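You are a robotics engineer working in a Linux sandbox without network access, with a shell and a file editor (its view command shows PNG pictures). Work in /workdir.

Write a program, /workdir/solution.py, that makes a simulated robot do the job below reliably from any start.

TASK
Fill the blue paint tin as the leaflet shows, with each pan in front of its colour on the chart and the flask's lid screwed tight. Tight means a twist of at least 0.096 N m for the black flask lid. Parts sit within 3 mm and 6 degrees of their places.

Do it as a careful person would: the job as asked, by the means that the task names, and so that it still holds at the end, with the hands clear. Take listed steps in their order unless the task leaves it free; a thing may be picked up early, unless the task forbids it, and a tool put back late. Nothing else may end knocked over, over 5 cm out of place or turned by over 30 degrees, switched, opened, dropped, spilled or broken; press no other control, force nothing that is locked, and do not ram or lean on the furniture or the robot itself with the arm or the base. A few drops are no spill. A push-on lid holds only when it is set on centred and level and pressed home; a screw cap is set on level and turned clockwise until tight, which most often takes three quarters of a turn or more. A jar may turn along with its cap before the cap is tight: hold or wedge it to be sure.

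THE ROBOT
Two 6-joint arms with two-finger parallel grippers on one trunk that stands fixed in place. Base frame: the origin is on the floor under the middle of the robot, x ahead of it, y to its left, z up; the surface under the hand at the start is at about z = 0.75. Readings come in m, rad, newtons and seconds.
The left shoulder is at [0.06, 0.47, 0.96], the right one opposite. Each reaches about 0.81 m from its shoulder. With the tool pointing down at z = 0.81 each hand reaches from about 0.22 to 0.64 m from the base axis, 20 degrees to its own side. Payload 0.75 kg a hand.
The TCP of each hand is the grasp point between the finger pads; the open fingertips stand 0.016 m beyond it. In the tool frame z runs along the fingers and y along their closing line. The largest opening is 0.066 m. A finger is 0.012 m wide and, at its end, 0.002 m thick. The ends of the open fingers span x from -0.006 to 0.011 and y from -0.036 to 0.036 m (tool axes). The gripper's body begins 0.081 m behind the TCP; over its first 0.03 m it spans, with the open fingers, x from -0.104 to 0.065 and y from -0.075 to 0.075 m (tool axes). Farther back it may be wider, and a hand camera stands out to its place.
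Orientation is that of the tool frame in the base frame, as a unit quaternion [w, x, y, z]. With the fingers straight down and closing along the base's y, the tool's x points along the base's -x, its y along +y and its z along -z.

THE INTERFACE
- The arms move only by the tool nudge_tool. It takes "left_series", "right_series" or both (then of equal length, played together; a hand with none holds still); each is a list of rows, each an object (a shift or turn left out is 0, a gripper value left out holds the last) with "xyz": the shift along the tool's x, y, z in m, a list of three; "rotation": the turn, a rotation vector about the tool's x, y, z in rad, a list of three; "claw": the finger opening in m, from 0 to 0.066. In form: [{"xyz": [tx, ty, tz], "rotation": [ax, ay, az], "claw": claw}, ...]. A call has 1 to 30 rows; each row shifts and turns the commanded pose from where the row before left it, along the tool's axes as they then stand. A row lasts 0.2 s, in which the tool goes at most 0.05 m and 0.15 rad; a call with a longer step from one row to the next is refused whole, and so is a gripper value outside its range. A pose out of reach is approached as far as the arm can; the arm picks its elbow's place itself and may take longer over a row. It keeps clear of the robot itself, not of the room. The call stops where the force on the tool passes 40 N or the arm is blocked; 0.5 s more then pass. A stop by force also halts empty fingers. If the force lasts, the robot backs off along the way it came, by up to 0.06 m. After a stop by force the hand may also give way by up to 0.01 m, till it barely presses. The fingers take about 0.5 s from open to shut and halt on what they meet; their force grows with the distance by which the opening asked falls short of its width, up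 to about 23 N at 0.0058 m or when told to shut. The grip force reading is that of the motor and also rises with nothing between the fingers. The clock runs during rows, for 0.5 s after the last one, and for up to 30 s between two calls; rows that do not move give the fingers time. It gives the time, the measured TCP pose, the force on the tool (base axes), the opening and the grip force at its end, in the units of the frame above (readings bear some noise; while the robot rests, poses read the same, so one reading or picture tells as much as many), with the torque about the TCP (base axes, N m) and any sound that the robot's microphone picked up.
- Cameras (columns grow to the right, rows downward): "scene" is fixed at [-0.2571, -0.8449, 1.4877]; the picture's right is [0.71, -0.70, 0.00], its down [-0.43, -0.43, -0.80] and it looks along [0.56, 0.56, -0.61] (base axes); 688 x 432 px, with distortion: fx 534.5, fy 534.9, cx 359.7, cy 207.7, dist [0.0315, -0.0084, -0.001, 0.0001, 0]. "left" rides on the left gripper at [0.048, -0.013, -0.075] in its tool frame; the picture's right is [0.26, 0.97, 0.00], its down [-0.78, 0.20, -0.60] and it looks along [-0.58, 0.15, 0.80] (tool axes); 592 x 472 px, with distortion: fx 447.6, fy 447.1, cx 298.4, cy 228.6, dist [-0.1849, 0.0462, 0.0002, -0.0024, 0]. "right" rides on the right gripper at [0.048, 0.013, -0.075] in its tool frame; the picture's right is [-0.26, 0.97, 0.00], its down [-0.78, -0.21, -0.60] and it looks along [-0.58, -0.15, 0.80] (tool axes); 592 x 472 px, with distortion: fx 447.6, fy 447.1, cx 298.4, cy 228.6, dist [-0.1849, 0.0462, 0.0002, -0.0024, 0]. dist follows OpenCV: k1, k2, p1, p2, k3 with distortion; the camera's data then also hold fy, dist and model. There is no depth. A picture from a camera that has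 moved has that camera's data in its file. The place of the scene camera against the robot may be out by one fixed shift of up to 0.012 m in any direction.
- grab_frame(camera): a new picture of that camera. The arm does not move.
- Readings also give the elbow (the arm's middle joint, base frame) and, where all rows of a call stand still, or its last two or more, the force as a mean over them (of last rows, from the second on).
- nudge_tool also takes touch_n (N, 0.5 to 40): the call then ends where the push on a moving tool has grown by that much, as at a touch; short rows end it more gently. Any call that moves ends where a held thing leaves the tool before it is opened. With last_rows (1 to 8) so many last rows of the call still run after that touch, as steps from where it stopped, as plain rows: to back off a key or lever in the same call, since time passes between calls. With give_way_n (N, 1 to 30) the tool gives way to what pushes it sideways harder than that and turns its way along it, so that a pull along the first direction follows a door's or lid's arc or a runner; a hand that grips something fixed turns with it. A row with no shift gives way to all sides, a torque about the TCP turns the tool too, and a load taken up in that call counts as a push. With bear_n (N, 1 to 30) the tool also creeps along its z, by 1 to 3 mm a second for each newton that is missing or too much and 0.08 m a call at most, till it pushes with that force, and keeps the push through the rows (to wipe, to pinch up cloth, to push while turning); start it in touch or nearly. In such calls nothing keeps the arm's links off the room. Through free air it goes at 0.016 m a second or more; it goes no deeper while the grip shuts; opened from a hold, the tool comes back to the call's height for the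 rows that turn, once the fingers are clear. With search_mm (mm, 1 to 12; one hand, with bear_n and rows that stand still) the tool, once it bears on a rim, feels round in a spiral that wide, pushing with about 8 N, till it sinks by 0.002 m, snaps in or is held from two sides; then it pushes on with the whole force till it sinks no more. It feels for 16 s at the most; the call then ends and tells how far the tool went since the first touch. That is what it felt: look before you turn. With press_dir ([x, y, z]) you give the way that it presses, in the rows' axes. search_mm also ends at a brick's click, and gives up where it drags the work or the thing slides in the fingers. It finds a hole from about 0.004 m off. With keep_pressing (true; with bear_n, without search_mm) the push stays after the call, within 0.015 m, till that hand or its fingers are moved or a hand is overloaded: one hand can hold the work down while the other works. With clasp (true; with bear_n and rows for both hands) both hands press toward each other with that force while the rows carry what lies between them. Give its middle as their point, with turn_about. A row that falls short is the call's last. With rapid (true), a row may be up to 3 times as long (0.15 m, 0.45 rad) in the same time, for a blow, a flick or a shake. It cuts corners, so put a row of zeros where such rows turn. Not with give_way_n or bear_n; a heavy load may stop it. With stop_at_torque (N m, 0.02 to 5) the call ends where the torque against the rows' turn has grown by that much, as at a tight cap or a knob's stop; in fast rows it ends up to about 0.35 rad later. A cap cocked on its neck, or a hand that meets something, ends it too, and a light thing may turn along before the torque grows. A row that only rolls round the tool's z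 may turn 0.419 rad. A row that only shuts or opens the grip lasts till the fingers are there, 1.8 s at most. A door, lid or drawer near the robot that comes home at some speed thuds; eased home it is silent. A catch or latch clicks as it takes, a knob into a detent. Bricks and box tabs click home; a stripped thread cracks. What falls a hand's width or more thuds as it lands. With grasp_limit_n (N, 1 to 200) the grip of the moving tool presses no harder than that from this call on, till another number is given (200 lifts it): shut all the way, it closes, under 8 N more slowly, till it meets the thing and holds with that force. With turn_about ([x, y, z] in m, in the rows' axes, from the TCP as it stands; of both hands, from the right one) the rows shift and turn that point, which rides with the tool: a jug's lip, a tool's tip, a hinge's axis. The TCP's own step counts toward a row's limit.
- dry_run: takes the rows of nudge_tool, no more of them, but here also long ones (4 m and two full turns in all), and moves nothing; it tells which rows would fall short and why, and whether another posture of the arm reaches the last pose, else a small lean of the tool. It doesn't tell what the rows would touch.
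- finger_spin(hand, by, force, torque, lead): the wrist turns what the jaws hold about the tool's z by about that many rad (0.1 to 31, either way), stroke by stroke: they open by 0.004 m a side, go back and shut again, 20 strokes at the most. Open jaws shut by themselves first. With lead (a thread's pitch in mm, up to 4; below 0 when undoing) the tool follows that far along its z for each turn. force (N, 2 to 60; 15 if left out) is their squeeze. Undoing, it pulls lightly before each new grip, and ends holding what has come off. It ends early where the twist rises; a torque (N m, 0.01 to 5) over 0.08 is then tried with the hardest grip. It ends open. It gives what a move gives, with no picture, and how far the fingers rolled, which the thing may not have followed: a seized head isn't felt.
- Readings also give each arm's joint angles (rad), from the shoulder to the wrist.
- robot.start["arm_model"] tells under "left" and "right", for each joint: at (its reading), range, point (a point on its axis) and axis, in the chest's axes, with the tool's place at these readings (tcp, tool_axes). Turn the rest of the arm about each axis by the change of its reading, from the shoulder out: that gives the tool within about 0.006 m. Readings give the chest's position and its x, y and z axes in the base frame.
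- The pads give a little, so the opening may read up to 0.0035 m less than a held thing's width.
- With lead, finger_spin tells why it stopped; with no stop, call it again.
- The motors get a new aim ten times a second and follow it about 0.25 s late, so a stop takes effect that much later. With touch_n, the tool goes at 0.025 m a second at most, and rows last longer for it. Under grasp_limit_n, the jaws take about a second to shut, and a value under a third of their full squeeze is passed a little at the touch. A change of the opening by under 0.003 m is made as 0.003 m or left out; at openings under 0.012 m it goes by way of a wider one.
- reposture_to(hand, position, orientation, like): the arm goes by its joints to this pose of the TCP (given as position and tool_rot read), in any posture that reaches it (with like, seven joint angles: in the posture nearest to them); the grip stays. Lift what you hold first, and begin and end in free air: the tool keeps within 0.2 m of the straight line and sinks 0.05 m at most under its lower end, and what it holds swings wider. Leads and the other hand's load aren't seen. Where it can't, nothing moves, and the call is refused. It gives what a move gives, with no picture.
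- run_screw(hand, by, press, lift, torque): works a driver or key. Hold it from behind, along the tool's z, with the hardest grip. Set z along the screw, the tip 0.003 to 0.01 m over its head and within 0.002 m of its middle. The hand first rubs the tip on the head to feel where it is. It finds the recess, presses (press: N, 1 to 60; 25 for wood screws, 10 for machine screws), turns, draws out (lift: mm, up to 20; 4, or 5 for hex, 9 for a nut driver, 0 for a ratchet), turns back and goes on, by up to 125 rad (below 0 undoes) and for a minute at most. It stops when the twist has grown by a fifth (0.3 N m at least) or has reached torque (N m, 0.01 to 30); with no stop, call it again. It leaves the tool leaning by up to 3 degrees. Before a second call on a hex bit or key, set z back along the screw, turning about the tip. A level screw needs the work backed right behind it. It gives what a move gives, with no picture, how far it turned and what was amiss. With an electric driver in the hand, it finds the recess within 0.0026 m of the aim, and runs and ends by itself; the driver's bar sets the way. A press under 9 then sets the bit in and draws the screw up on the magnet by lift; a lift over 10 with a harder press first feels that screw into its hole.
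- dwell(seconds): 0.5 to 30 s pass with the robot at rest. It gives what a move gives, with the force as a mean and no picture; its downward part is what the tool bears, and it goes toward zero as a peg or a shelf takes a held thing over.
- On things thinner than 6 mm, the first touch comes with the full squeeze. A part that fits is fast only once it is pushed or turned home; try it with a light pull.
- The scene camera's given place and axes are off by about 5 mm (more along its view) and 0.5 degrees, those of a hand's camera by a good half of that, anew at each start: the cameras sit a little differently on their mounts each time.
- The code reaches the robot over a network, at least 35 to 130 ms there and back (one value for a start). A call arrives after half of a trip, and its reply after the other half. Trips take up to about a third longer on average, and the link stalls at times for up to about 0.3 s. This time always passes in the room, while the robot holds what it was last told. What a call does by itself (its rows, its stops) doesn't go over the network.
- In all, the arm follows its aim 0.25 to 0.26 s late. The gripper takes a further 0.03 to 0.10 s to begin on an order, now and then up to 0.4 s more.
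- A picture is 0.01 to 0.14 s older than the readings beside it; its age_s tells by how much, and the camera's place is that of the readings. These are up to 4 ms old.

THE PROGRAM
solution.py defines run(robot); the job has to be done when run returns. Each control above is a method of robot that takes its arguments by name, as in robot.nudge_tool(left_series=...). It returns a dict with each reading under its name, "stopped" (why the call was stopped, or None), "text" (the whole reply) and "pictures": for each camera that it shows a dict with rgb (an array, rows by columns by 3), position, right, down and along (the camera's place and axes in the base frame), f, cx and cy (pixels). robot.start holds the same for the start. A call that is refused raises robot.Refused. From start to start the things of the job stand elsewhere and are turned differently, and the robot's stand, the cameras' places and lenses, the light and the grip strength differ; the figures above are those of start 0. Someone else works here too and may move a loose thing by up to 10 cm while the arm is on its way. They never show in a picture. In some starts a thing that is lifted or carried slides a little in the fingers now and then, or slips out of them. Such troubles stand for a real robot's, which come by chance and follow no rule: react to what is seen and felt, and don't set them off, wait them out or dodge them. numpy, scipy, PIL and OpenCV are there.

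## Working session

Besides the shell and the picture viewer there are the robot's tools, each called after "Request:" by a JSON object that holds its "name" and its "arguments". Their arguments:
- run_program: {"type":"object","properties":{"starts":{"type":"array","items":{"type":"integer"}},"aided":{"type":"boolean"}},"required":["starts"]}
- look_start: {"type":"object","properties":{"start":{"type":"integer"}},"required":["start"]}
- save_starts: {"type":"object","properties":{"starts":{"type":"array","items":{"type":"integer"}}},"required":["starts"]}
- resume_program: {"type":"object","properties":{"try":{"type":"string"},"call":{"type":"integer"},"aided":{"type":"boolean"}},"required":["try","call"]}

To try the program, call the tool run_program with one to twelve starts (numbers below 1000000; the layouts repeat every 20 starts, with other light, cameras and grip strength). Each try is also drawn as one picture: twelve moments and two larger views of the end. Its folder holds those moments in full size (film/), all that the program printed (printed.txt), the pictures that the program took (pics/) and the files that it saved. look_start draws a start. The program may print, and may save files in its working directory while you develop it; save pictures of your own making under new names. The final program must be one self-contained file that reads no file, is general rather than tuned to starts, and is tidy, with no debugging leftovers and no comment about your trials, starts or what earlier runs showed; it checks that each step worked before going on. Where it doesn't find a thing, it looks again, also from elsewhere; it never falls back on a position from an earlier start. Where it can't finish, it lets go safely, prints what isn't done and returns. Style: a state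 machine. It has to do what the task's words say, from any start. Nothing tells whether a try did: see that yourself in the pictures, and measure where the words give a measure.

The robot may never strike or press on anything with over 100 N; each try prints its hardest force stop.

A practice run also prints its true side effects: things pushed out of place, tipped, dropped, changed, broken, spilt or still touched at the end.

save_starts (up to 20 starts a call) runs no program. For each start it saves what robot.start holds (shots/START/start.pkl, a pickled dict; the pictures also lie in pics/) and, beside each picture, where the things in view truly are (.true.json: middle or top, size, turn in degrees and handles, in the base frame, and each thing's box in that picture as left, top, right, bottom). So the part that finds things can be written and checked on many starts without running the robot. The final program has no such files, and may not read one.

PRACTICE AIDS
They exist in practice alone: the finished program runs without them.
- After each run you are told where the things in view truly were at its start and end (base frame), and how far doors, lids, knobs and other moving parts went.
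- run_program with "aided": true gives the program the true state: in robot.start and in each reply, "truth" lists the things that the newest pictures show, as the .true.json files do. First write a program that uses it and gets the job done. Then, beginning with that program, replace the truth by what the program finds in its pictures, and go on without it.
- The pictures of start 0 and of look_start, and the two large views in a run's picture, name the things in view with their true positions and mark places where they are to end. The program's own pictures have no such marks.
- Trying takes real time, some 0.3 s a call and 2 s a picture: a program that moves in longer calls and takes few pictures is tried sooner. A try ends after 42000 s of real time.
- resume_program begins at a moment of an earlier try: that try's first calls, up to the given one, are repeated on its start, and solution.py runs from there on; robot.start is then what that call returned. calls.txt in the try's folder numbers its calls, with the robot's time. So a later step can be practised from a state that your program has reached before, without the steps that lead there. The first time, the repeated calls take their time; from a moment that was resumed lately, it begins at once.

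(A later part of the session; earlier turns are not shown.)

```bash
cd /workdir && cat src/model.py src/arm.py
```

```text
# Shapes, in mm. The tin's axes: x toward its open lid, the origin on the board under its middle.
HUES = {"yellow": (38, 60), "orange": (12, 36), "red": (-16, 9), "purple": (258, 305),
        "blue": (214, 245), "teal": (165, 196), "green": (80, 135), "brown": (8, 36)}
WELL_X, WELL_YS, WELL_PITCH = 15.0, 100.0 - 22.6 * np.arange(8), 22.6
WELL_TOP, WELL_FLOOR = 21.5, 17.0
BAY_Y, BAY_TOP, BAY_FLOOR = -92.8, 16.5, 4.5
CLIP_X, CLIP_YS, CLIP_TOP, CLIP_SEAT = -25.0, (-15.1, 74.8), 25.4, 20.0
CHART_X, CHART_Z, RIM_TOP = 104.0, 4.8, 24.55
TIN_BOX = block(CHART_X / 2, 0, 0, RIM_TOP, CHART_X / 2 + 51, 117)
BOARD_BOX = block(53, 0, -6, 0, 113, 310)


def tin_edges():
    rows = [frame(WELL_X, WELL_YS.mean(), WELL_TOP, 18.25, 91.85, 1, LIGHT, spacing=4),
            frame(0, BAY_Y, BAY_TOP, 18.35, 18.35, -1, LIGHT, spacing=3),
            frame(0, BAY_Y, BAY_TOP, 21.2, 21.2, 1, LIGHT, spacing=3),
            frame(0, 0, RIM_TOP, 49.0, 115.0, 1, WARM, spacing=5, trim=8),
            frame(CHART_X, 0, RIM_TOP, 49.0, 115.0, 1, WARM, spacing=5, trim=8)]
    for y in WELL_YS:
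        rows.append(frame(WELL_X, y, WELL_TOP, 15.4, 9.9, -1, LIGHT, spacing=3.5, trim=1.5))
        for s in (-1, 1):
            rows.append(edge((CHART_X - 10, y + s * 8.75, CHART_Z), (CHART_X + 10, y + s * 8.75, CHART_Z),
                             -s * EY, CHROMA, spacing=3))
            rows.append(edge((CHART_X + s * 16.6, y - 1.8, CHART_Z), (CHART_X + s * 16.6, y + 1.8, CHART_Z),
                             -s * EX, CHROMA))
    for y in CLIP_YS:
        rows += [frame(CLIP_X + s * 6.7, y, CLIP_TOP, 1.5, 3.75, 1, LIGHT, spacing=1.8) for s in (-1, 1)]
    return np.vstack(rows)


def tin_blocks():
    blocks = [block(WELL_X, WELL_YS.mean(), 0, WELL_TOP - 0.1, 18.2, 91.8)]
    for s in (-1, 1):
        for x in (0, CHART_X):
            blocks += [block(x + s * 50, 0, 0, RIM_TOP - 0.1, 0.9, 115), block(x, s * 116, 0, RIM_TOP - 0.1, 49, 0.9)]
        blocks += [block(s * 19.8, BAY_Y, 0, BAY_TOP - 0.1, 1.3, 21.1), block(0, BAY_Y + s * 19.8, 0, BAY_TOP - 0.1, 21.1, 1.3)]
        blocks += [block(CLIP_X + s * 6.7, y, 0, CLIP_TOP - 0.1, 1.4, 3.7) for y in CLIP_YS]
    return blocks


TIN_EDGES, TIN_BLOCKS = tin_edges(), tin_blocks()


def tin_model(eye):
    return TIN_EDGES[~hidden(TIN_EDGES[:, :3], eye, TIN_BLOCKS)]


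def finger_edges(gap):
    """The outline of both fingertips, in the axes of the point between them."""
    rows = []
    for s in (-1, 1):
        front, rear = np.array([4.97, s * (gap / 2 - 0.13), 0]), np.array([-4.97, s * (gap / 2 - 0.13), 0])
        outer = front + s * 1.62 * EY
        rows += [edge(outer, outer + 23 * np.array([0.207, s * 0.415, -1]), EX + s * EY, LIGHT, spacing=1.6, trim=2),
                 edge(front, rear, -s * EY, LIGHT, spacing=1.1),
                 edge(rear, rear + 28 * np.array([-0.337, s * 0.088, -1]), -s * EY, LIGHT, spacing=2, trim=2)]
    return np.vstack(rows)


def finger_points(gap, side, backs):
    return np.array([(x, side * (gap / 2 + y), -back) for back in backs
                     for x in (5 + 0.21 * back, 0, -5 - 0.34 * back) for y in (0.07 * back, 1.7 + 0.43 * back)]) * MM


def finger_hulls(gap):
    hulls = []
    for s in (-1, 1):
        base = [(x, s * (gap / 2 + y), z) for x, z in ((-20, -75), (15, -54), (22, -60), (23, -66)) for y in (6, 60)]
        hulls += [finger_points(gap, s, (0, 72)), np.array(base) * MM]
    return hulls


TILTS = np.radians([0, 5, 10, 15, 20, 25])
HAND_POINTS = np.vstack([corners(block(-23.5, 0, -126, -96, 84.5, 75)), corners(block(0, 0, -240, -126, 40, 40))])


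class Part:
    """A loose part of the job: its shape, how it is recognised, where it lies and where it belongs.

    share is how much of its outline has to match where it is expected, sure how much where it is sought.
    slides holds the spread of its shift and turn in the fingers: as gripped, and after it has slid.
    """

    slides = ((0.001, 0.008), (0.004, 0.15))

    def __init__(self, name, home):
        self.name, self.home = name, home
        self.pose, self.hint, self.done = None, None, False
        self.troubles, self.failed = 0, []

    def hull(self):
        return corners(self.box)

    def hold(self, yaw, tilt):
        """The fingertips' pose on the part."""
        return pose(EZ * (self.grip_z + 3 * np.sin(tilt)) * MM, facing(yaw, tilt))

    def holds(self, side, final):
        """The ways for this side's hand to hold it, each with its cost; more are allowed short of its home."""
        yaws, tilts = ((-side, side), TILTS) if final else ((-side, 0), np.r_[TILTS, -TILTS[2:4]])
        return [((tilt / 0.2) ** 2 + 5 * (yaw == side), self.hold(yaw * np.pi / 2, tilt)) for yaw in yaws for tilt in tilts]

    def width(self, hold):
        return np.abs(hold[:3, 1]) @ (self.box[1] - self.box[0]) / MM

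    def confirmed(self, view, T):
        return True

    def fit(self, view, T, spread, search):
        """The pose near T at which the part's outline lies on the picture's edges, and the share matched."""
        def unhidden(eye):
            edges = self.edges(eye)
            return edges[~hidden(apply(T, edges[:, :3]), view.T[:3, 3], TIN_BLOCKS)]

        best = (None, 0.0)
        for rank in range(3):
            if best[1] < 0.9:
                fit = align(view, inverse(view.T) @ T, unhidden, spread, (8, 5, 3, 2, 2), search, rank)
                if fit.share > max(self.share, best[1]) and fit.count >= 25:
                    best = (view.T @ fit.C, fit.share)
        return best

    def fit_either(self, view, T, *ways):
        """The fit under the first spread and search, unless the second, looser ones match clearly better."""
        close, loose = (self.fit(view, T, *way) for way in ways)
        return loose if loose[1] > close[1] + 0.08 else close

    def fit_resting(self, view, T, spread, search):
        return self.fit(view, T, spread, search)

    def seated(self, T):
        off = difference(T, self.home)
        return np.abs(off[:3]).max() < 2.2 * MM and np.linalg.norm(off[3:]) < 0.07

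    def nearest_turn(self, T, to):
        return min((T @ flat(0, 0, 0, turn) for turn in self.turns), key=lambda U: abs(wrap(heading(U) - heading(to))))


class Block(Part):
    """A part with square sides that goes into a close-fitting recess, one corner first."""

    def leaning(self, side, offset, depth):
        """Its pose with the low corner so many mm inside the recess's corner and below its rim."""
        corner = self.box[1] * [-1, side, 0]
        about_y, about_x = 2.3 * MM / (2 * self.box[1, :2] - 2 * MM)
        place = corner + np.array([offset, -side * offset, self.rim - depth]) * MM - EZ * self.home[2, 3]
        return self.home @ pose(place, exp(-about_y * EY) @ exp(-side * about_x * EX)) @ pose(-corner)


class Pan(Block):
    box = block(0, 0, 0, 13, 15, 9.5)
    turns, grip_z, rest_z, rim = (0, np.pi), 7.0, 0.0, WELL_TOP
    share, sure = 0.75, 0.9
    PAINT = frame(0, 0, 12.3, 13.8, 8.3, 1, VIVID, spacing=1.2)
    BORDER = frame(0, 0, 12.1, 14.0, 8.5, -1, PALE, spacing=1.2)

    def __init__(self, colour, y):
        super().__init__(colour + " pan", flat(WELL_X, y, WELL_FLOOR))
        self.colour = colour

    def edges(self, eye):
        return self.PAINT

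    def fit(self, view, T, spread, search):
        """The paint is told by its colour; from close by the white border gives a truer outline."""
        T, share = super().fit(view, T, spread, search)
        if T is not None and np.linalg.norm(T[:3, 3] - view.T[:3, 3]) < 0.19:
            T = view.T @ align(view, inverse(view.T) @ T, lambda eye: self.BORDER, spread, (3, 2)).C
        return T, share

    def fit_resting(self, view, T, spread, search):
        """One that has fallen may lie askew."""
        return self.fit_either(view, T, (spread, search), (np.r_[spread[:2], 0.006, 0.3, 0.3, spread[5]], search))

    def guesses(self, view, z):
        return [flat(*middle, z, yaw + turn)
                for middle, yaw, length, width, _ in view.patches(view.tinted(HUES[self.colour]), (z + 12.4) * MM)
                if 15 < length < 34 and 9 < width < 21 for turn in (0, np.pi / 2)[:1 + (length < 21)]]

    def shade(self, view, T):
        """The paint's brightness against that of the pan's white rim."""
        inward = self.PAINT[:, None, 6:9] * MM
        rim = view.project(apply(T, self.PAINT[:, None, :3] - inward * np.array([0.3, 0.7, 1.1])[:, None]))
        paint = view.project(apply(T, self.PAINT[:, None, :3] + inward * 2.5))
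        seen = view.clear(rim).all(1) & view.clear(paint).all(1)
        value = view.hsv[..., 2]
        return np.median(sample(value, paint)[seen, 0] / sample(value, rim)[seen].max(1)) if seen.any() else 0.8

    def confirmed(self, view, T):
        uv = view.project(apply(T, self.PAINT[:, :3] + self.PAINT[:, 6:9] * 3 * MM))
        behind = view.on_plane(uv, CHART_Z * MM).mean(0) / MM
        if np.hypot(behind[0] - CHART_X, behind[1] - self.home[1, 3] / MM) < 9:
            return False
        uv = uv[view.clear(uv)]
        if not len(uv) or sample(view.tinted(HUES[self.colour], 0.15).astype(np.float32), uv).mean() < 0.6:
            return False
        return self.colour not in ("orange", "brown") or (self.shade(view, T) > 0.88) == (self.colour == "orange")


class Brush(Part):
    box = block(0, 0, -4.5, 4.5, 4.5, 75)
    turns, grip_z, rest_z = (0,), -4.5, 14.6
    share, sure = 0.7, 0.75
    slides = ((0.0003, 0.008), (0.0005, 0.15))
    FERRULE = -48.6

    def holds(self, side, final):
        """The camera has to face the ferrule. The handle is round, so the hand may lean to either side."""
        return [((tilt / 0.2) ** 2 + (roll / 0.15) ** 2, pose(0 * EZ, exp(roll * EY)) @ self.hold(-np.pi / 2, tilt))
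                for roll in (0, 0.15, 0.3, -0.25) for tilt in TILTS]

    def width(self, hold):
        return 2 * self.box[1, 0] / MM

    def fit_resting(self, view, T, spread, search):
        """Its width gives its height only roughly: it lies on the board, on its rests or in the clips."""
        T, _ = self.fit(view, T, np.r_[spread[:2], 0.006, spread[3:]], search)
        if T is None:
            return None, 0.0
        z = min((self.box[1, 2], self.rest_z * MM, self.home[2, 3]), key=lambda z: abs(z - T[2, 3]))
        T = raised(level(T), (z - T[2, 3]) / MM)
        return self.fit(view, T, [0.004, 0.004, 0.0002, 0.004, 0.004, 0.05], search)

    def seated(self, T):
        off = difference(T, self.home)
        return np.abs(off[:3]).max() < 1.8 * MM and abs(off[5]) < 0.025

    def edges(self, eye):
        side = np.cross(EY, eye) / np.linalg.norm(np.cross(EY, eye))
        rows = [edge(s * 4.2 * side - 40 * EY, s * 4.2 * side + 40 * EY, -s * side, WARM, 2) for s in (-1, 1)]
        for angle in np.linspace(-0.8, 0.8, 12):
            out = np.cross(side, EY) * np.cos(angle) + side * np.sin(angle)
            rows.append([np.r_[(out * 3.9 + self.FERRULE * EY) * MM, np.cross(EY, out), EY, WARM]])
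        return np.vstack(rows)

    def guesses(self, view, z):
        return [flat(*middle, z + self.rest_z, yaw + turn) @ flat(0, -length / 2 - self.FERRULE - 2, 0)
                for middle, yaw, length, width, _ in view.patches(view.tinted(HUES["red"], 0.4), (z + self.rest_z) * MM)
                if 35 < length < 150 and 5 < width < 14 for turn in (-np.pi / 2, np.pi / 2)]

    def confirmed(self, view, T):
        """The handle has to end in the grey ferrule, and that in the bristles."""
        uv = view.project(apply(T, np.outer([-42, -55.5, -66], EY * MM)))
        handle, ferrule, bristles = sample(view.channels[VIVID], uv)
        return view.clear(uv).all() and min(handle, bristles) > max(ferrule + 0.08, 0.25)


class Flask(Block):
    box = block(0, 0, 0, 24.5, 18, 18)
    turns, grip_z, rest_z, rim = np.arange(4) * np.pi / 2, 15.5, 0.0, BAY_TOP
    share, sure = 0.6, 0.7
    MOUTH = ring(7.48, 36, -1, LIGHT)

    def hull(self):
        return np.vstack([corners(self.box), ring(10, 36, 1, LIGHT, 8)[:, :3]])

    def edges(self, eye):
        return np.vstack([box_outline(eye, 18, 24.3, 1.2, COOL), self.MOUTH])

    def guesses(self, view, z):
        spots = view.spots(view.channels[COOL], np.arange(0.06, 0.46, 0.04), (z + 16) * MM, (30, 75), (22, 55))
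        return [flat(*middle, z, yaw + turn) for middle, yaw in spots for turn in (0, -0.5, 0.5)]

    def confirmed(self, view, T):
        """Its mouth has to be in the picture, on a pale top."""
        uv = view.project(apply(T, ring(14, 24, 1, LIGHT)[:, :3]))
        return matched(view, T, self.MOUTH) > 0.6 and np.median(sample(view.hsv[..., 1], uv[view.clear(uv)])) < 0.27


class Lid(Part):
    box = block(0, 0, 0, 14, 14, 14)
    turns, grip_z, rest_z = np.arange(24) * np.pi / 12, 5.0, 0.0
    share, sure = 0.7, 0.75

    def __init__(self):
        super().__init__("flask lid", flat(0, BAY_Y, BAY_FLOOR + 26.5))
        self.twists, self.tight = [], False

    def on_neck(self, T):
        off = difference(T, self.home) / MM
        return np.hypot(*off[:2]) < 4 and -5 < off[2] < 7.5

    def on_thread(self, T):
        off = difference(T, self.home) / MM
        return np.hypot(*off[:2]) < 2 and off[2] < 6 and T[2, 2] > np.cos(0.06)

    def seated(self, T):
        return self.tight and super().seated(T @ flat(0, 0, 0, -heading(T)))

    def rises(self, count):
        """By how much the last readings of the twist exceed that of the freely running thread."""
        return np.array(self.twists[-count:]) - np.median(self.twists[:24]) if len(self.twists) > count else np.zeros(1)

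    def edges(self, eye):
        top, foot = ring(13.75, 13.6, -1, LIGHT, 56), ring(13.5, 0, -1, LIGHT, 56)
        near = np.sum((eye - top[:, :3]) * top[:, 6:9], 1) > 0
        return np.vstack([top[~near], foot[near]])

    def guesses(self, view, z):
        spots = view.spots(-view.hsv[..., 2], -np.arange(0.16, 0.7, 0.05), (z + 8) * MM, (22, 50), (18, 40))
        return [flat(*middle, z) for middle, _ in spots]

    def confirmed(self, view, T):
        uv = view.project(apply(T, ring(9, 14.1, 1, LIGHT, 12)[:, :3]))
        _, saturation, value = np.median(sample(view.hsv, uv), 0)
        eye = apply(inverse(T), view.T[:3, 3])
        return value < 0.65 and saturation * value < 0.1 and matched(view, T, self.edges(eye)) > 0.5


TIP = flat(4.33, 0, 15.2)
STIFFNESS = np.array([40.0, 160.0, 170.0, 30.0, 35.0, 17.0])
WIDEST = 66.0
BOARD_GUESS = 756.0
STAND_FRONT, STAND_TOP, OVER_STAND = 0.18, 0.847, 100.0
GRIPPER = MM * np.array([(u * (1 + 0.29 * back), s * min(33 + 0.42 * back, 59), 16 - back)
                         for back in range(0, 92, 5) for u in (-1, 1) for s in (-1, 1)]
                        + [(x, s * y, z) for x, y in ((-100, 22), (52, 28), (18, 74), (-30, 74))
                           for s in (-1, 1) for z in (-80, -95, -110)])


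def tip_pose(hand, q):
    return pose(*fk(hand, q)) @ TIP


def tip_joints(hand, T):
    T = T @ inverse(TIP)
    return ik(hand, T[:3, 3], T[:3, :3])


def tip_jacobian(hand, q):
    p, R, points, axes = chain(hand, q)
    return np.vstack([np.cross(axes, p + R @ TIP[:3, 3] - points).T, axes.T])


class Skew:
    """Takes joint readings to true fingertip poses in the tin's axes.

    The anchor is the tin's place in the base frame; what remains is a Gaussian process over the joint angles.
    The tin is loose, so it is allowed to creep a little with each touch.
    """

    ANCHOR_SPREAD = np.array([0.03, 0.03, 0.015, 0.004, 0.004, 0.1]) ** 2
    CREEP = np.array([0.5 * MM, 0.5 * MM, 0, 0, 0, 0.004]) ** 2

    def __init__(self, hand):
        self.hand = hand
        self.anchor, self.samples, self.seen, self.touches = flat(0, 0, BOARD_GUESS), [], [], 0

    def read(self, q):
        return inverse(self.anchor) @ tip_pose(self.hand, q)

    def features(self, q, touches):
        R = self.anchor[:3, :3].T
        return q, block_diag(R, R) @ tip_jacobian(self.hand, q), lever(self.read(q)[:3, 3]), touches

    def kernel(self, a, others):
        """Covariance between the error at one posture and those at others, side by side."""
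        q, J, A, touches = (np.array(column) for column in zip(*others))
        d2 = (q - a[0]) ** 2
        k = 0.03 ** 2 + 0.005 ** 2 * np.exp(-d2 / 2 / 0.2 ** 2) \
            + 0.006 ** 2 * np.exp(-d2.sum(1, keepdims=True) / 2 / 0.7 ** 2)
        loose = self.ANCHOR_SPREAD + np.outer(np.minimum(touches, a[3]), self.CREEP)
        return (np.einsum("aj,nj,nbj->anb", a[1], k, J) + np.einsum("aj,nj,nbj->anb", a[2], loose, A)).reshape(6, -1)

    def learn(self, q, T, covariance):
        self.samples.append((q, T, covariance + np.diag([0.15 * MM] * 3 + [0.001] * 3) ** 2, self.touches))
        if len(self.samples) > 40:
            Q = np.array([s[0] for s in self.samples])
            del self.samples[int((np.linalg.norm(Q[:, None] - Q, axis=2) + 9 * np.tri(len(Q))).min(1).argmin())]
        self.solve()
        if len(self.samples) < 12:
            w = self.ANCHOR_SPREAD * (np.hstack([s[2].T for s in self.seen]) @ self.weights)
            self.anchor = self.anchor @ inverse(step(w * [1, 1, 1, 0, 0, 1]))
            self.solve()

    def solve(self):
        self.seen = [self.features(s[0], s[3]) for s in self.samples]
        K = np.vstack([self.kernel(s, self.seen) for s in self.seen]) + block_diag(*(s[2] for s in self.samples))
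        self.inverse = np.linalg.inv(K)
        self.weights = self.inverse @ np.concatenate([difference(s[1], self.read(s[0])) for s in self.samples])

    def rebase(self, change):
        """The tin has been moved: change takes poses in its old axes to its new ones."""
        self.anchor = self.anchor @ inverse(change)
        self.samples = [(q, change @ T, covariance, touches) for q, T, covariance, touches in self.samples]
        self.touches += 100
        if self.samples:
            self.solve()

    def mean(self, q):
        return self.kernel(self.features(q, self.touches), self.seen) @ self.weights if self.seen else np.zeros(6)

    def covariance(self, q):
        here = self.features(q, self.touches)
        k = self.kernel(here, self.seen) if self.seen else None
        return self.kernel(here, [here]) - (k @ self.inverse @ k.T if self.seen else 0)

    def pose(self, q):
        return shifted(self.read(q), self.mean(q))

    def joints(self, T, near):
        """The joint readings at which the fingertips lie at T, or None."""
        q = tip_joints(self.hand, self.anchor @ T)
        q = near if q is None else q
        for _ in range(3):
            if q is not None:
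                q = tip_joints(self.hand, self.anchor @ shifted(T, -self.mean(q)))
        return q


class Play:
    """Where the soft joints rest against their command: they sag with their load and trail by their friction.

    A Kalman filter tracks the error of the commanded pose as reckoned, and for each joint its sag,
    its friction and how that grows with the load.
    """

    SHAKE = np.diag(np.repeat([0.6 * MM, 0.0018], 3)) ** 2
    SCATTER = np.diag([1.0, 1.8, 1.1, 1.2, 1.2, 1.2]) ** 2 * 1e-6
    DRIFT = np.diag(np.repeat([0.03 * MM, 0.00025], 3)) ** 2

    def __init__(self, hand):
        self.hand = hand
        self.state = np.ravel([[0, 2.8, 3, 10, 6, 0], [4.8, 2, 5, 1, 1.3, 4], [0, 1.45, 0.8, 0, 0, 0]]) * 1e-3
        spread = np.ravel([[0] * 6, [0, 0.7, 1, 8, 8, 0], [1.5, 1.5, 2, 1, 1, 1.5], [0, 0.4, 0.4, 0, 0, 0]]) * 1e-3
        self.P = np.diag(spread ** 2)

    def terms(self, q, way):
        load = gravity(self.hand, q)
        return np.hstack([np.diag(load), -np.eye(6) * way, -np.diag(way * np.abs(load))])

    def lag(self, q, way=0):
        return self.terms(q, way) @ self.state

    def restart(self, q, spread):
        """The commanded pose as guessed from the readings alone, good to so many rad at each joint."""
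        p, R = fk(self.hand, q - self.lag(q))
        B = lever(-p) @ jacobian(self.hand, q) * spread
        self.P = block_diag(B @ B.T, self.P[6:, 6:])
        return pose(p, R)

    def doubt(self, q, spread):
        """Allows for a shift of the commanded pose by about so many mm."""
        B = lever(-fk(self.hand, q)[0]) * spread * MM
        self.P[:6, :6] += B @ B.T

    def learn(self, aim, q, way):
        """Takes in where the joints came to rest; returns the correction of the commanded pose.

        A miss far beyond the play means that the robot cut a row short, which shifts the commanded pose.
        """
        p, moved = fk(self.hand, aim)[0], np.abs(way) >= 1
        to_joints = np.linalg.inv(jacobian(self.hand, aim))
        self.P[:6, :6] += lever(-p) @ self.DRIFT @ lever(-p).T
        H = np.hstack([to_joints @ lever(p), self.terms(q, way)])[moved]
        noise = (to_joints @ self.SHAKE @ to_joints.T + self.SCATTER)[moved][:, moved]
        miss = (q - aim - self.lag(q, way))[moved]
        if miss @ np.linalg.solve(H @ self.P @ H.T + noise, miss) > 80:
            self.doubt(aim, 10)
        S = H @ self.P @ H.T + noise
        gain = self.P @ H.T @ np.linalg.inv(S * max(1, miss @ np.linalg.solve(S, miss) / 30))
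        self.P -= gain @ H @ self.P
        change = gain @ miss
        self.state += change[6:]
        self.state[6:] = np.maximum(self.state[6:], 0)
        return step(change[:6])


class Arm:
    """One arm. Its poses are those of the point between the fingertips, as they truly are, in the tin's axes."""

    def __init__(self, robot, hand):
        self.robot, self.hand, self.side = robot, hand, -SIGN[hand]
        self.skew, self.play = Skew(hand), Play(hand)
        self.take(robot.start)
        self.command = self.play.restart(self.q, 0.004)
        self.mount = inverse(tip_pose(hand, self.q)) @ View(robot.start["pictures"][hand]).T
        self.parked = False

    def take(self, reply):
        self.reply = reply
        self.q = read_joints(self.hand, reply)
        self.gap = reply[self.hand + "_finger_gap"] / MM

    def pose(self):
        return self.skew.pose(self.q)

    def joints(self, T):
        return self.skew.joints(T, self.q)

    def twist(self):
        """The torque with which the wrist's motor turns the hand clockwise, its friction included."""
        return -np.dot(self.reply[self.hand + "_wrist_torque"], fk(self.hand, self.q)[1][:, 2])

    def clearance(self, q):
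        """By how many mm the open gripper, as commanded, keeps in front of the robot's stand or above it."""
        X = apply(pose(*fk(self.hand, q - self.play.lag(q))), GRIPPER)
        return np.maximum(X[:, 0] - STAND_FRONT, X[:, 2] - STAND_TOP).min() / MM

    def strain(self, T):
        """What it costs the arm to hold this pose: more near full stretch or its stand, infinite out of reach."""
        q = self.joints(T)
        if q is None or q[2] < 0.62 or np.any(q < Q_LOW + 0.1) or np.any(q > Q_HIGH - 0.1):
            return np.inf
        excess = [(1.0 - q[2]) / 0.15, (abs(q[5]) - 2.2) / 0.4, (7 - self.clearance(q)) / 1.5]
        return np.sum(np.maximum(excess, 0) ** 2)

    def send(self, aims, claw=None, rest=1, **options):
        """Commands these joint angles, one row each (more where a step is long)."""
        poses = []
        for q in aims:
            start, goal = poses[-1] if poses else self.command, pose(*fk(self.hand, q))
            d = difference(goal, start)
            n = int(max(np.linalg.norm(d[:3]) / 0.045, np.linalg.norm(d[3:]) / 0.14)) + 1
            poses += [shifted(start, d * (i + 1) / n) for i in range(n)]
        poses += [None] * rest
        while poses:
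            rows = []
            for T in poses[:30]:
                d = np.zeros(6) if T is None else np.round(unstep(inverse(self.command) @ T), 4)
                self.command = self.command @ step(d)
                rows.append({"xyz": d[:3].tolist(), "rotation": d[3:].tolist()})
                if claw is not None:
                    rows[-1]["claw"] = round(min(claw, WIDEST) * MM, 4)
            del poses[:30]
            self.take(self.robot.nudge_tool(**{self.hand + "_series": rows}, **options))
            if self.reply["stopped"]:
                self.command = self.play.restart(self.q, 0.012)
                raise Trouble(f"the {self.hand} arm stopped: {self.reply['stopped']}")

    def path(self, q, goal, pace):
        """Joint angles along the straight way from q to the goal; the wrist rolls the way its range allows."""
        start, end = self.skew.pose(q), self.joints(goal)
        if end is None:
            raise Trouble(f"a pose is out of the {self.hand} arm's reach")
        roll = SIGN[self.hand] * (end[5] - q[5])
        d = difference(goal @ flat(0, 0, 0, -roll), start)
        n = int(max(np.linalg.norm(d[:3]) / (pace * MM), np.linalg.norm(difference(goal, start)[3:]) / 0.11,
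                    abs(roll) / 0.13)) + 1
        between = (self.joints(shifted(start, d * i / n) @ flat(0, 0, 0, roll * i / n)) for i in range(1, n))
        return np.array([q] + [q for q in between if q is not None] + [end])

    def route(self, goals, pace):
        paths = []
        for goal in goals:
            paths.append(self.path(paths[-1][-1] if paths else self.q, goal, pace))
        return paths

    def move(self, *goals, pace=25, forces=None, **options):
        """Goes straight from goal to goal, pace mm a row, with each joint's play taken up beforehand.

        With forces (N, one for each goal) the joints are also bent so far that the fingertips press there.
        """
        way, bend, aims = np.zeros(6), np.zeros(6), []
        for i, path in enumerate(self.route(goals, pace)):
            before = bend
            if forces is not None:
                bend = self.skew.features(path[-1], 0)[1][:3].T @ forces[i] / STIFFNESS
            ways = np.diff(path, axis=0) * (len(path) - 1) / 0.8e-3
            for k, (point, pull) in enumerate(zip(path, np.vstack([ways[:1], ways]))):
                way = np.where(np.abs(pull) >= 1, np.sign(pull), way if i else pull)
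                aims.append(point + before + (bend - before) * k / (len(path) - 1) - self.play.lag(point, way))
        self.send(aims, **options)
        if forces is None:
            self.command = self.play.learn(aims[-1], self.q, way) @ self.command

    def settle(self, goal, within, **options):
        """Moves until the readings put the fingertips within so many mm of the goal."""
        for attempt in range(3):
            self.move(goal, **options)
            shift, turn = np.linalg.norm(difference(goal, self.pose()).reshape(2, 3), axis=1)
            if shift < within * MM and turn < within * 0.015:
                break
            if attempt and shift > 5 * MM:
                raise Trouble(f"the {self.hand} hand is held back")

    def above(self, T, height):
        """The pose lifted to at least so many mm above the board, and drawn toward the shoulder if the reach asks it."""
        T = raised(T, max(height - T[2, 3] / MM, 0))
        inward = (apply(inverse(self.skew.anchor), SHOULDER[self.hand]) - T[:3, 3]) * [0.01, 0.01, 0]
        for _ in range(15):
            q = self.joints(T)
            if q is None or q[2] < 0.6:
                T = shifted(T, inward)
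            else:
                break
        return T

    def rise(self, height):
        if self.pose()[2, 3] < (height - 2) * MM:
            self.move(self.above(self.pose(), height), pace=10)

    def travel(self, goal, height, **options):
        """Goes to the goal by a way on which the fingertips keep at least so many mm above the board."""
        for level_mm in (height, max(height, OVER_STAND)):
            lifted = [self.above(T, level_mm) for T in (self.pose(), goal) if T[2, 3] < (level_mm - 2) * MM]
            room = [self.clearance(q) for q in np.vstack(self.route(lifted + [goal], 25))]
            if min(room) > min(room[0], room[-1], 4) - 1:
                break
        self.move(*lifted, goal, **options)

    def grip(self, gap, **options):
        """Sets the fingers' opening in mm, with the joints amid their play so that they keep still."""
        self.send([self.q - self.play.lag(self.q)], claw=gap, rest=3, **options)

    def picture(self):
        view = View(self.robot.grab_frame(camera=self.hand)["pictures"][self.hand])
        view.T = self.pose() @ self.mount
        for hull in finger_hulls(self.gap):
            view.cover(apply(inverse(self.mount), hull))
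        return view

    def find_mount(self, view):
        """Finds the camera's true place on the gripper from the outline of the fingertips."""
        view.masked = np.zeros_like(view.masked)
        edges, C = finger_edges(self.gap), inverse(self.mount)
        dark = cv2.GaussianBlur(np.minimum(view.hsv[..., 2], 0.45), (0, 0), 1.5)
        shifts = np.stack(np.meshgrid(*[np.arange(-10, 11) * MM] * 3), -1).reshape(-1, 3)
        n = outline(view, C, edges[::2])[1]
        uv = view.pixel(apply(C, edges[None, ::2, :3] + shifts[:, None]))
        score = np.tanh((sample(dark, uv + 4 * n) - sample(dark, uv - 4 * n)) / 0.15).sum(1)
        fit = align(view, C @ pose(shifts[score.argmax()]), lambda eye: edges, [0.003] * 3 + [0.004] * 3, (6, 4, 3, 2))
        if fit.share > 0.8:
            self.mount = inverse(fit.C)
        return fit.share > 0.8

    def viewpoint(self, target, yaw, away):
        """A pose from which the camera, so many mm away, has the target (mm) in the clear part of its picture."""
        for tilt in (-0.2, 0.0, 0.2, 0.4):
            camera = facing(yaw, tilt) @ self.mount[:3, :3]
            T = pose((np.array(target) - away * camera @ [0, -0.15, 1]) * MM, camera) @ inverse(self.mount)
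            if self.strain(T) < 4:
                return T
        return None


class Trouble(Exception):
    """A step did not go as planned."""
```

```bash
cd /workdir && cat src/find.py
```

```text
def chart_guesses(view):
    """Poses of the tin that put its chart on a row of evenly spaced colour patches, the likeliest first."""
    spots = [(middle, k) for k, colour in enumerate(HUES) if colour != "brown"
             for middle, _, length, width, _ in view.patches(view.tinted(HUES[colour]), CHART_Z * MM)
             if 20 < length < 50 and 11 < width < 30]
    if len(spots) < 3:
        return []
    middles, kinds = np.array([s[0] for s in spots]), np.array([s[1] for s in spots])
    eye, guesses = view.T[:3, 3] / MM, []
    for i, j in zip(*np.nonzero(abs(np.linalg.norm(middles[:, None] - middles, axis=2) - WELL_PITCH - 1) < 7)):
        pitch = middles[j] - middles[i]
        for _ in range(2):
            place = np.round((middles - middles[i]) @ pitch / (pitch @ pitch))
            row = (np.linalg.norm(middles - middles[i] - np.outer(place, pitch), axis=1) < 5) & (abs(place) < 8)
            pitch = np.polyfit(place[row], middles[row], 1)[0] if row.sum() > 2 else pitch
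        for first in range(int(-place[row].min()), int(8 - place[row].max()) if row.sum() > 2 else 0):
            k = (first + place[row]).astype(int)
            yaw = np.arctan2(pitch[0], -pitch[1])
            middle = eye + (np.r_[middles[row].mean(0), CHART_Z] - eye) * WELL_PITCH / np.linalg.norm(pitch)
            T = flat(*middle, yaw) @ flat(-CHART_X, -WELL_YS[k].mean(), -CHART_Z)
            if all(np.linalg.norm(unstep(inverse(T) @ other)) > 0.012 for _, other in guesses):
                guesses.append((row.sum() + np.sum(kinds[row] == k) + np.cos(yaw), T))
    return [T for _, T in sorted(guesses, key=lambda g: -g[0])]


def find_tin(view):
    """The tin's fit in the picture, with no earlier knowledge of its place.

    Nearly all of the outline has to match, since much of it also does when it is shifted by one well.
    """
    for T in chart_guesses(view)[:6]:
        C = inverse(view.T) @ T
        for _ in range(3):
            fit = align(view, C, tin_model, [0.02] * 3 + [0.07] * 3, (16, 12, 8, 6, 4, 3, 2))
            C = fit.C
            if fit.share > 0.9 and fit.count > 150:
                return fit
            if fit.share < 0.3:
                break
    return None


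def follow_tin(arm, view):
    """The tin's fit near where the arm expects it."""
    B = lever(-arm.pose()[:3, 3])
    doubt = arm.skew.covariance(arm.q) * 4 + np.diag([0.7 * MM] * 3 + [0.004] * 3) ** 2
    blur = 450 * np.sqrt(np.trace(doubt[:3, :3]) / 0.15 ** 2 + np.trace(doubt[3:, 3:])) / 2
    fit = align(view, inverse(view.T), tin_model, B @ doubt @ B.T, search=int(min(blur + 8, 50)) * (blur > 7))
    return fit if fit.share > 0.55 and fit.count >= 30 else None


def read_chart(view):
    """The colours of the chart, in the order of the wells; None unless each is seen just once."""
    uv = view.project(np.array([[(CHART_X + dx, y, CHART_Z) for dx in range(-8, 9, 2)] for y in WELL_YS]) * MM)
    if view.clear(uv).sum(1).min() < 3:
        return None
    rgb = np.array([[np.median(sample(view.rgb, row[view.clear(row)]), 0) for row in uv]], np.float32)
    hue, _, value = cv2.cvtColor(rgb, cv2.COLOR_RGB2HSV)[0].T
    miss = np.abs(wrap(hue[:, None] - [np.mean(hues) for hues in HUES.values()], 360))
    too_light = np.outer(value / value.max(), [40 * (colour == "brown") for colour in HUES])
    wells, colours = linear_sum_assignment(miss + too_light)
    return [list(HUES)[k] for k in colours] if miss[wells, colours].max() < 16 else None


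def find_part(view, part, heights):
    """The part's pose, if the picture shows it clearly, near by and at about one of these heights (mm)."""
    found = [part.fit_resting(view, T, [0.006, 0.006, 0.004, 0.02, 0.02, 0.25], 10) for z in heights
             for T in part.guesses(view, z) if np.linalg.norm(T[:3, 3] - view.T[:3, 3]) < 0.36]
    found = [(share, T) for T, share in found if share > part.sure and part.confirmed(view, T)]
    return max(found, key=lambda f: f[0])[1] if found else None
```

```bash
cd /workdir && cat src/plan.py
```

```text
Plan = namedtuple("Plan", "cost arm turn hold goal final")
NO_PLAN = Plan(np.inf, None, None, None, None, False)
OPENING = 12.0
STROKE = np.radians(60)
BAY_TO_CHART = np.array([0.5, 0.87, 0])


def cheapest(options, default):
    return min(options, key=lambda option: option[0], default=default)


class Planner:
    """Chooses the hand and the hold for a part, and a spot to hand it over where one hand cannot do it all."""

    def __init__(self, arms, parts, board):
        self.arms, self.parts, self.board = arms, parts, board

    def room(self, points, part):
        """The least distance in mm from the points to the tin and to the other parts."""
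        gaps = [distance(points, box) for box in TIN_BLOCKS]
        gaps += [distance(apply(inverse(other.pose), points), other.box)
                 for other in self.parts if other is not part and other.pose is not None]
        return min(gaps) / MM

    def cost(self, arm, part, place, hold):
        """Cost of having the open fingers about the part at this place. The hand stays over the board."""
        T = place @ hold
        strain = arm.strain(T)
        if np.isinf(strain):
            return strain
        fingers = [finger_points(part.width(hold) + extra, s, range(0, 36, 6)) for s in (-1, 1) for extra in (0, OPENING)]
        room = self.room(apply(T, np.vstack(fingers)), part)
        beyond = np.abs(apply(inverse(self.board) @ T, HAND_POINTS)[:, 1]).max() - BOARD_BOX[1, 1]
        return strain + max(beyond / 0.015, 0) ** 2 + max(4 - room, 0) ** 2 + 40 * (room < 0.5)

    def pick(self, arm, part, place, hold):
        return cheapest([(self.cost(arm, part, place @ flat(0, 0, 0, turn), hold), turn) for turn in part.turns], None)

    def finish(self, arm, part, hold):
        """The cost of bringing the part home, and its pose there.

        The lid is set on where the wrist has a stroke left and the camera faces the body of the tin.
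        """
        if isinstance(part, Lid):
            starts = [part.home @ flat(0, 0, 0, turn) for turn in part.turns]
            strains = np.array([arm.strain(T @ hold) for T in starts])
            strains += np.roll(strains, int(round(STROKE / part.turns[1])))
            strains += [1 + (T @ hold)[:3, 0] @ BAY_TO_CHART for T in starts]
            return strains.min(), starts[strains.argmin()]
        places = [part.home] if isinstance(part, Brush) else [part.leaning(arm.side, 0, 0)]
        places += [part.home] * isinstance(part, Flask)
        return max(arm.strain(T @ hold) for T in places), part.home

    def holds(self, part, final):
        """Each hand's holds on the part with their costs; one that has failed before costs more."""
        return [(cost + 5 * sum(plan.arm is arm and np.allclose(plan.hold, hold, atol=0.1) for plan in part.failed), arm, hold)
                for arm in self.arms for cost, hold in part.holds(arm.side, final)]

    def direct(self, part, place):
        best = NO_PLAN
        for cost, arm, hold in self.holds(part, True):
            if cost < best.cost:
                ending, goal = self.finish(arm, part, hold)
                if cost + ending < best.cost:
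                    taking, turn = self.pick(arm, part, place, hold)
                    best = cheapest([best, Plan(cost + ending + taking, arm, turn, hold, goal, True)], None)
        return best

    def spots(self, part):
        """Free places on the board for the part, those best within reach of both arms first."""
        shoulders = [apply(inverse(arm.skew.anchor), SHOULDER[arm.hand]) for arm in self.arms]
        grid = np.array([(x, y, z) for x in np.linspace(*part.box[:, 0], 4) for y in np.linspace(*part.box[:, 1], 9)
                         for z in part.box[:, 2]])
        spots = [self.board @ flat(x, side * y, part.rest_z, yaw) for x in range(-38, 150, 15)
                 for y in range(137, 280, 15) for side in (-1, 1) for yaw in (0, np.pi / 2)]
        for T in sorted(spots, key=lambda T: max(np.linalg.norm(T[:3, 3] - s) for s in shoulders)):
            if self.room(apply(T, grid), part) > 7 and distance(apply(T, grid), TIN_BOX) > 7 * MM:
                yield T

    def shift(self, part, spots):
        """The cheapest way to move the part to one of the spots, each given with the cost of going on from it."""
        best = NO_PLAN
        for cost, arm, hold in self.holds(part, False):
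            taking, turn = self.pick(arm, part, part.pose, hold)
            for onward, spot in spots:
                if cost + taking + onward < best.cost:
                    laying, lay = self.pick(arm, part, spot, hold)
                    plan = Plan(cost + taking + onward + laying, arm, turn, hold, spot @ flat(0, 0, 0, lay), False)
                    best = cheapest([best, plan], None)
        return best

    def lay_aside(self, part, plan):
        """Changes the plan for a held part into leaving it on the board."""
        spots = [(self.pick(plan.arm, part, T, plan.hold), T) for T in islice(self.spots(part), 40)]
        _, turn, spot = cheapest([(*way, T) for way, T in spots], (0, 0, part.pose))
        return plan._replace(goal=spot @ flat(0, 0, 0, turn), final=False)

    def plan(self, part):
        best = self.direct(part, part.pose)
        if best.cost > 12:
            spots = [(self.direct(part, T).cost + 8, T) for T in islice(self.spots(part), 12)]
            best = cheapest([best, self.shift(part, spots)], None)
        if np.isinf(best.cost):
            raise Trouble(f"no hand reaches the {part.name}")
        return best
```

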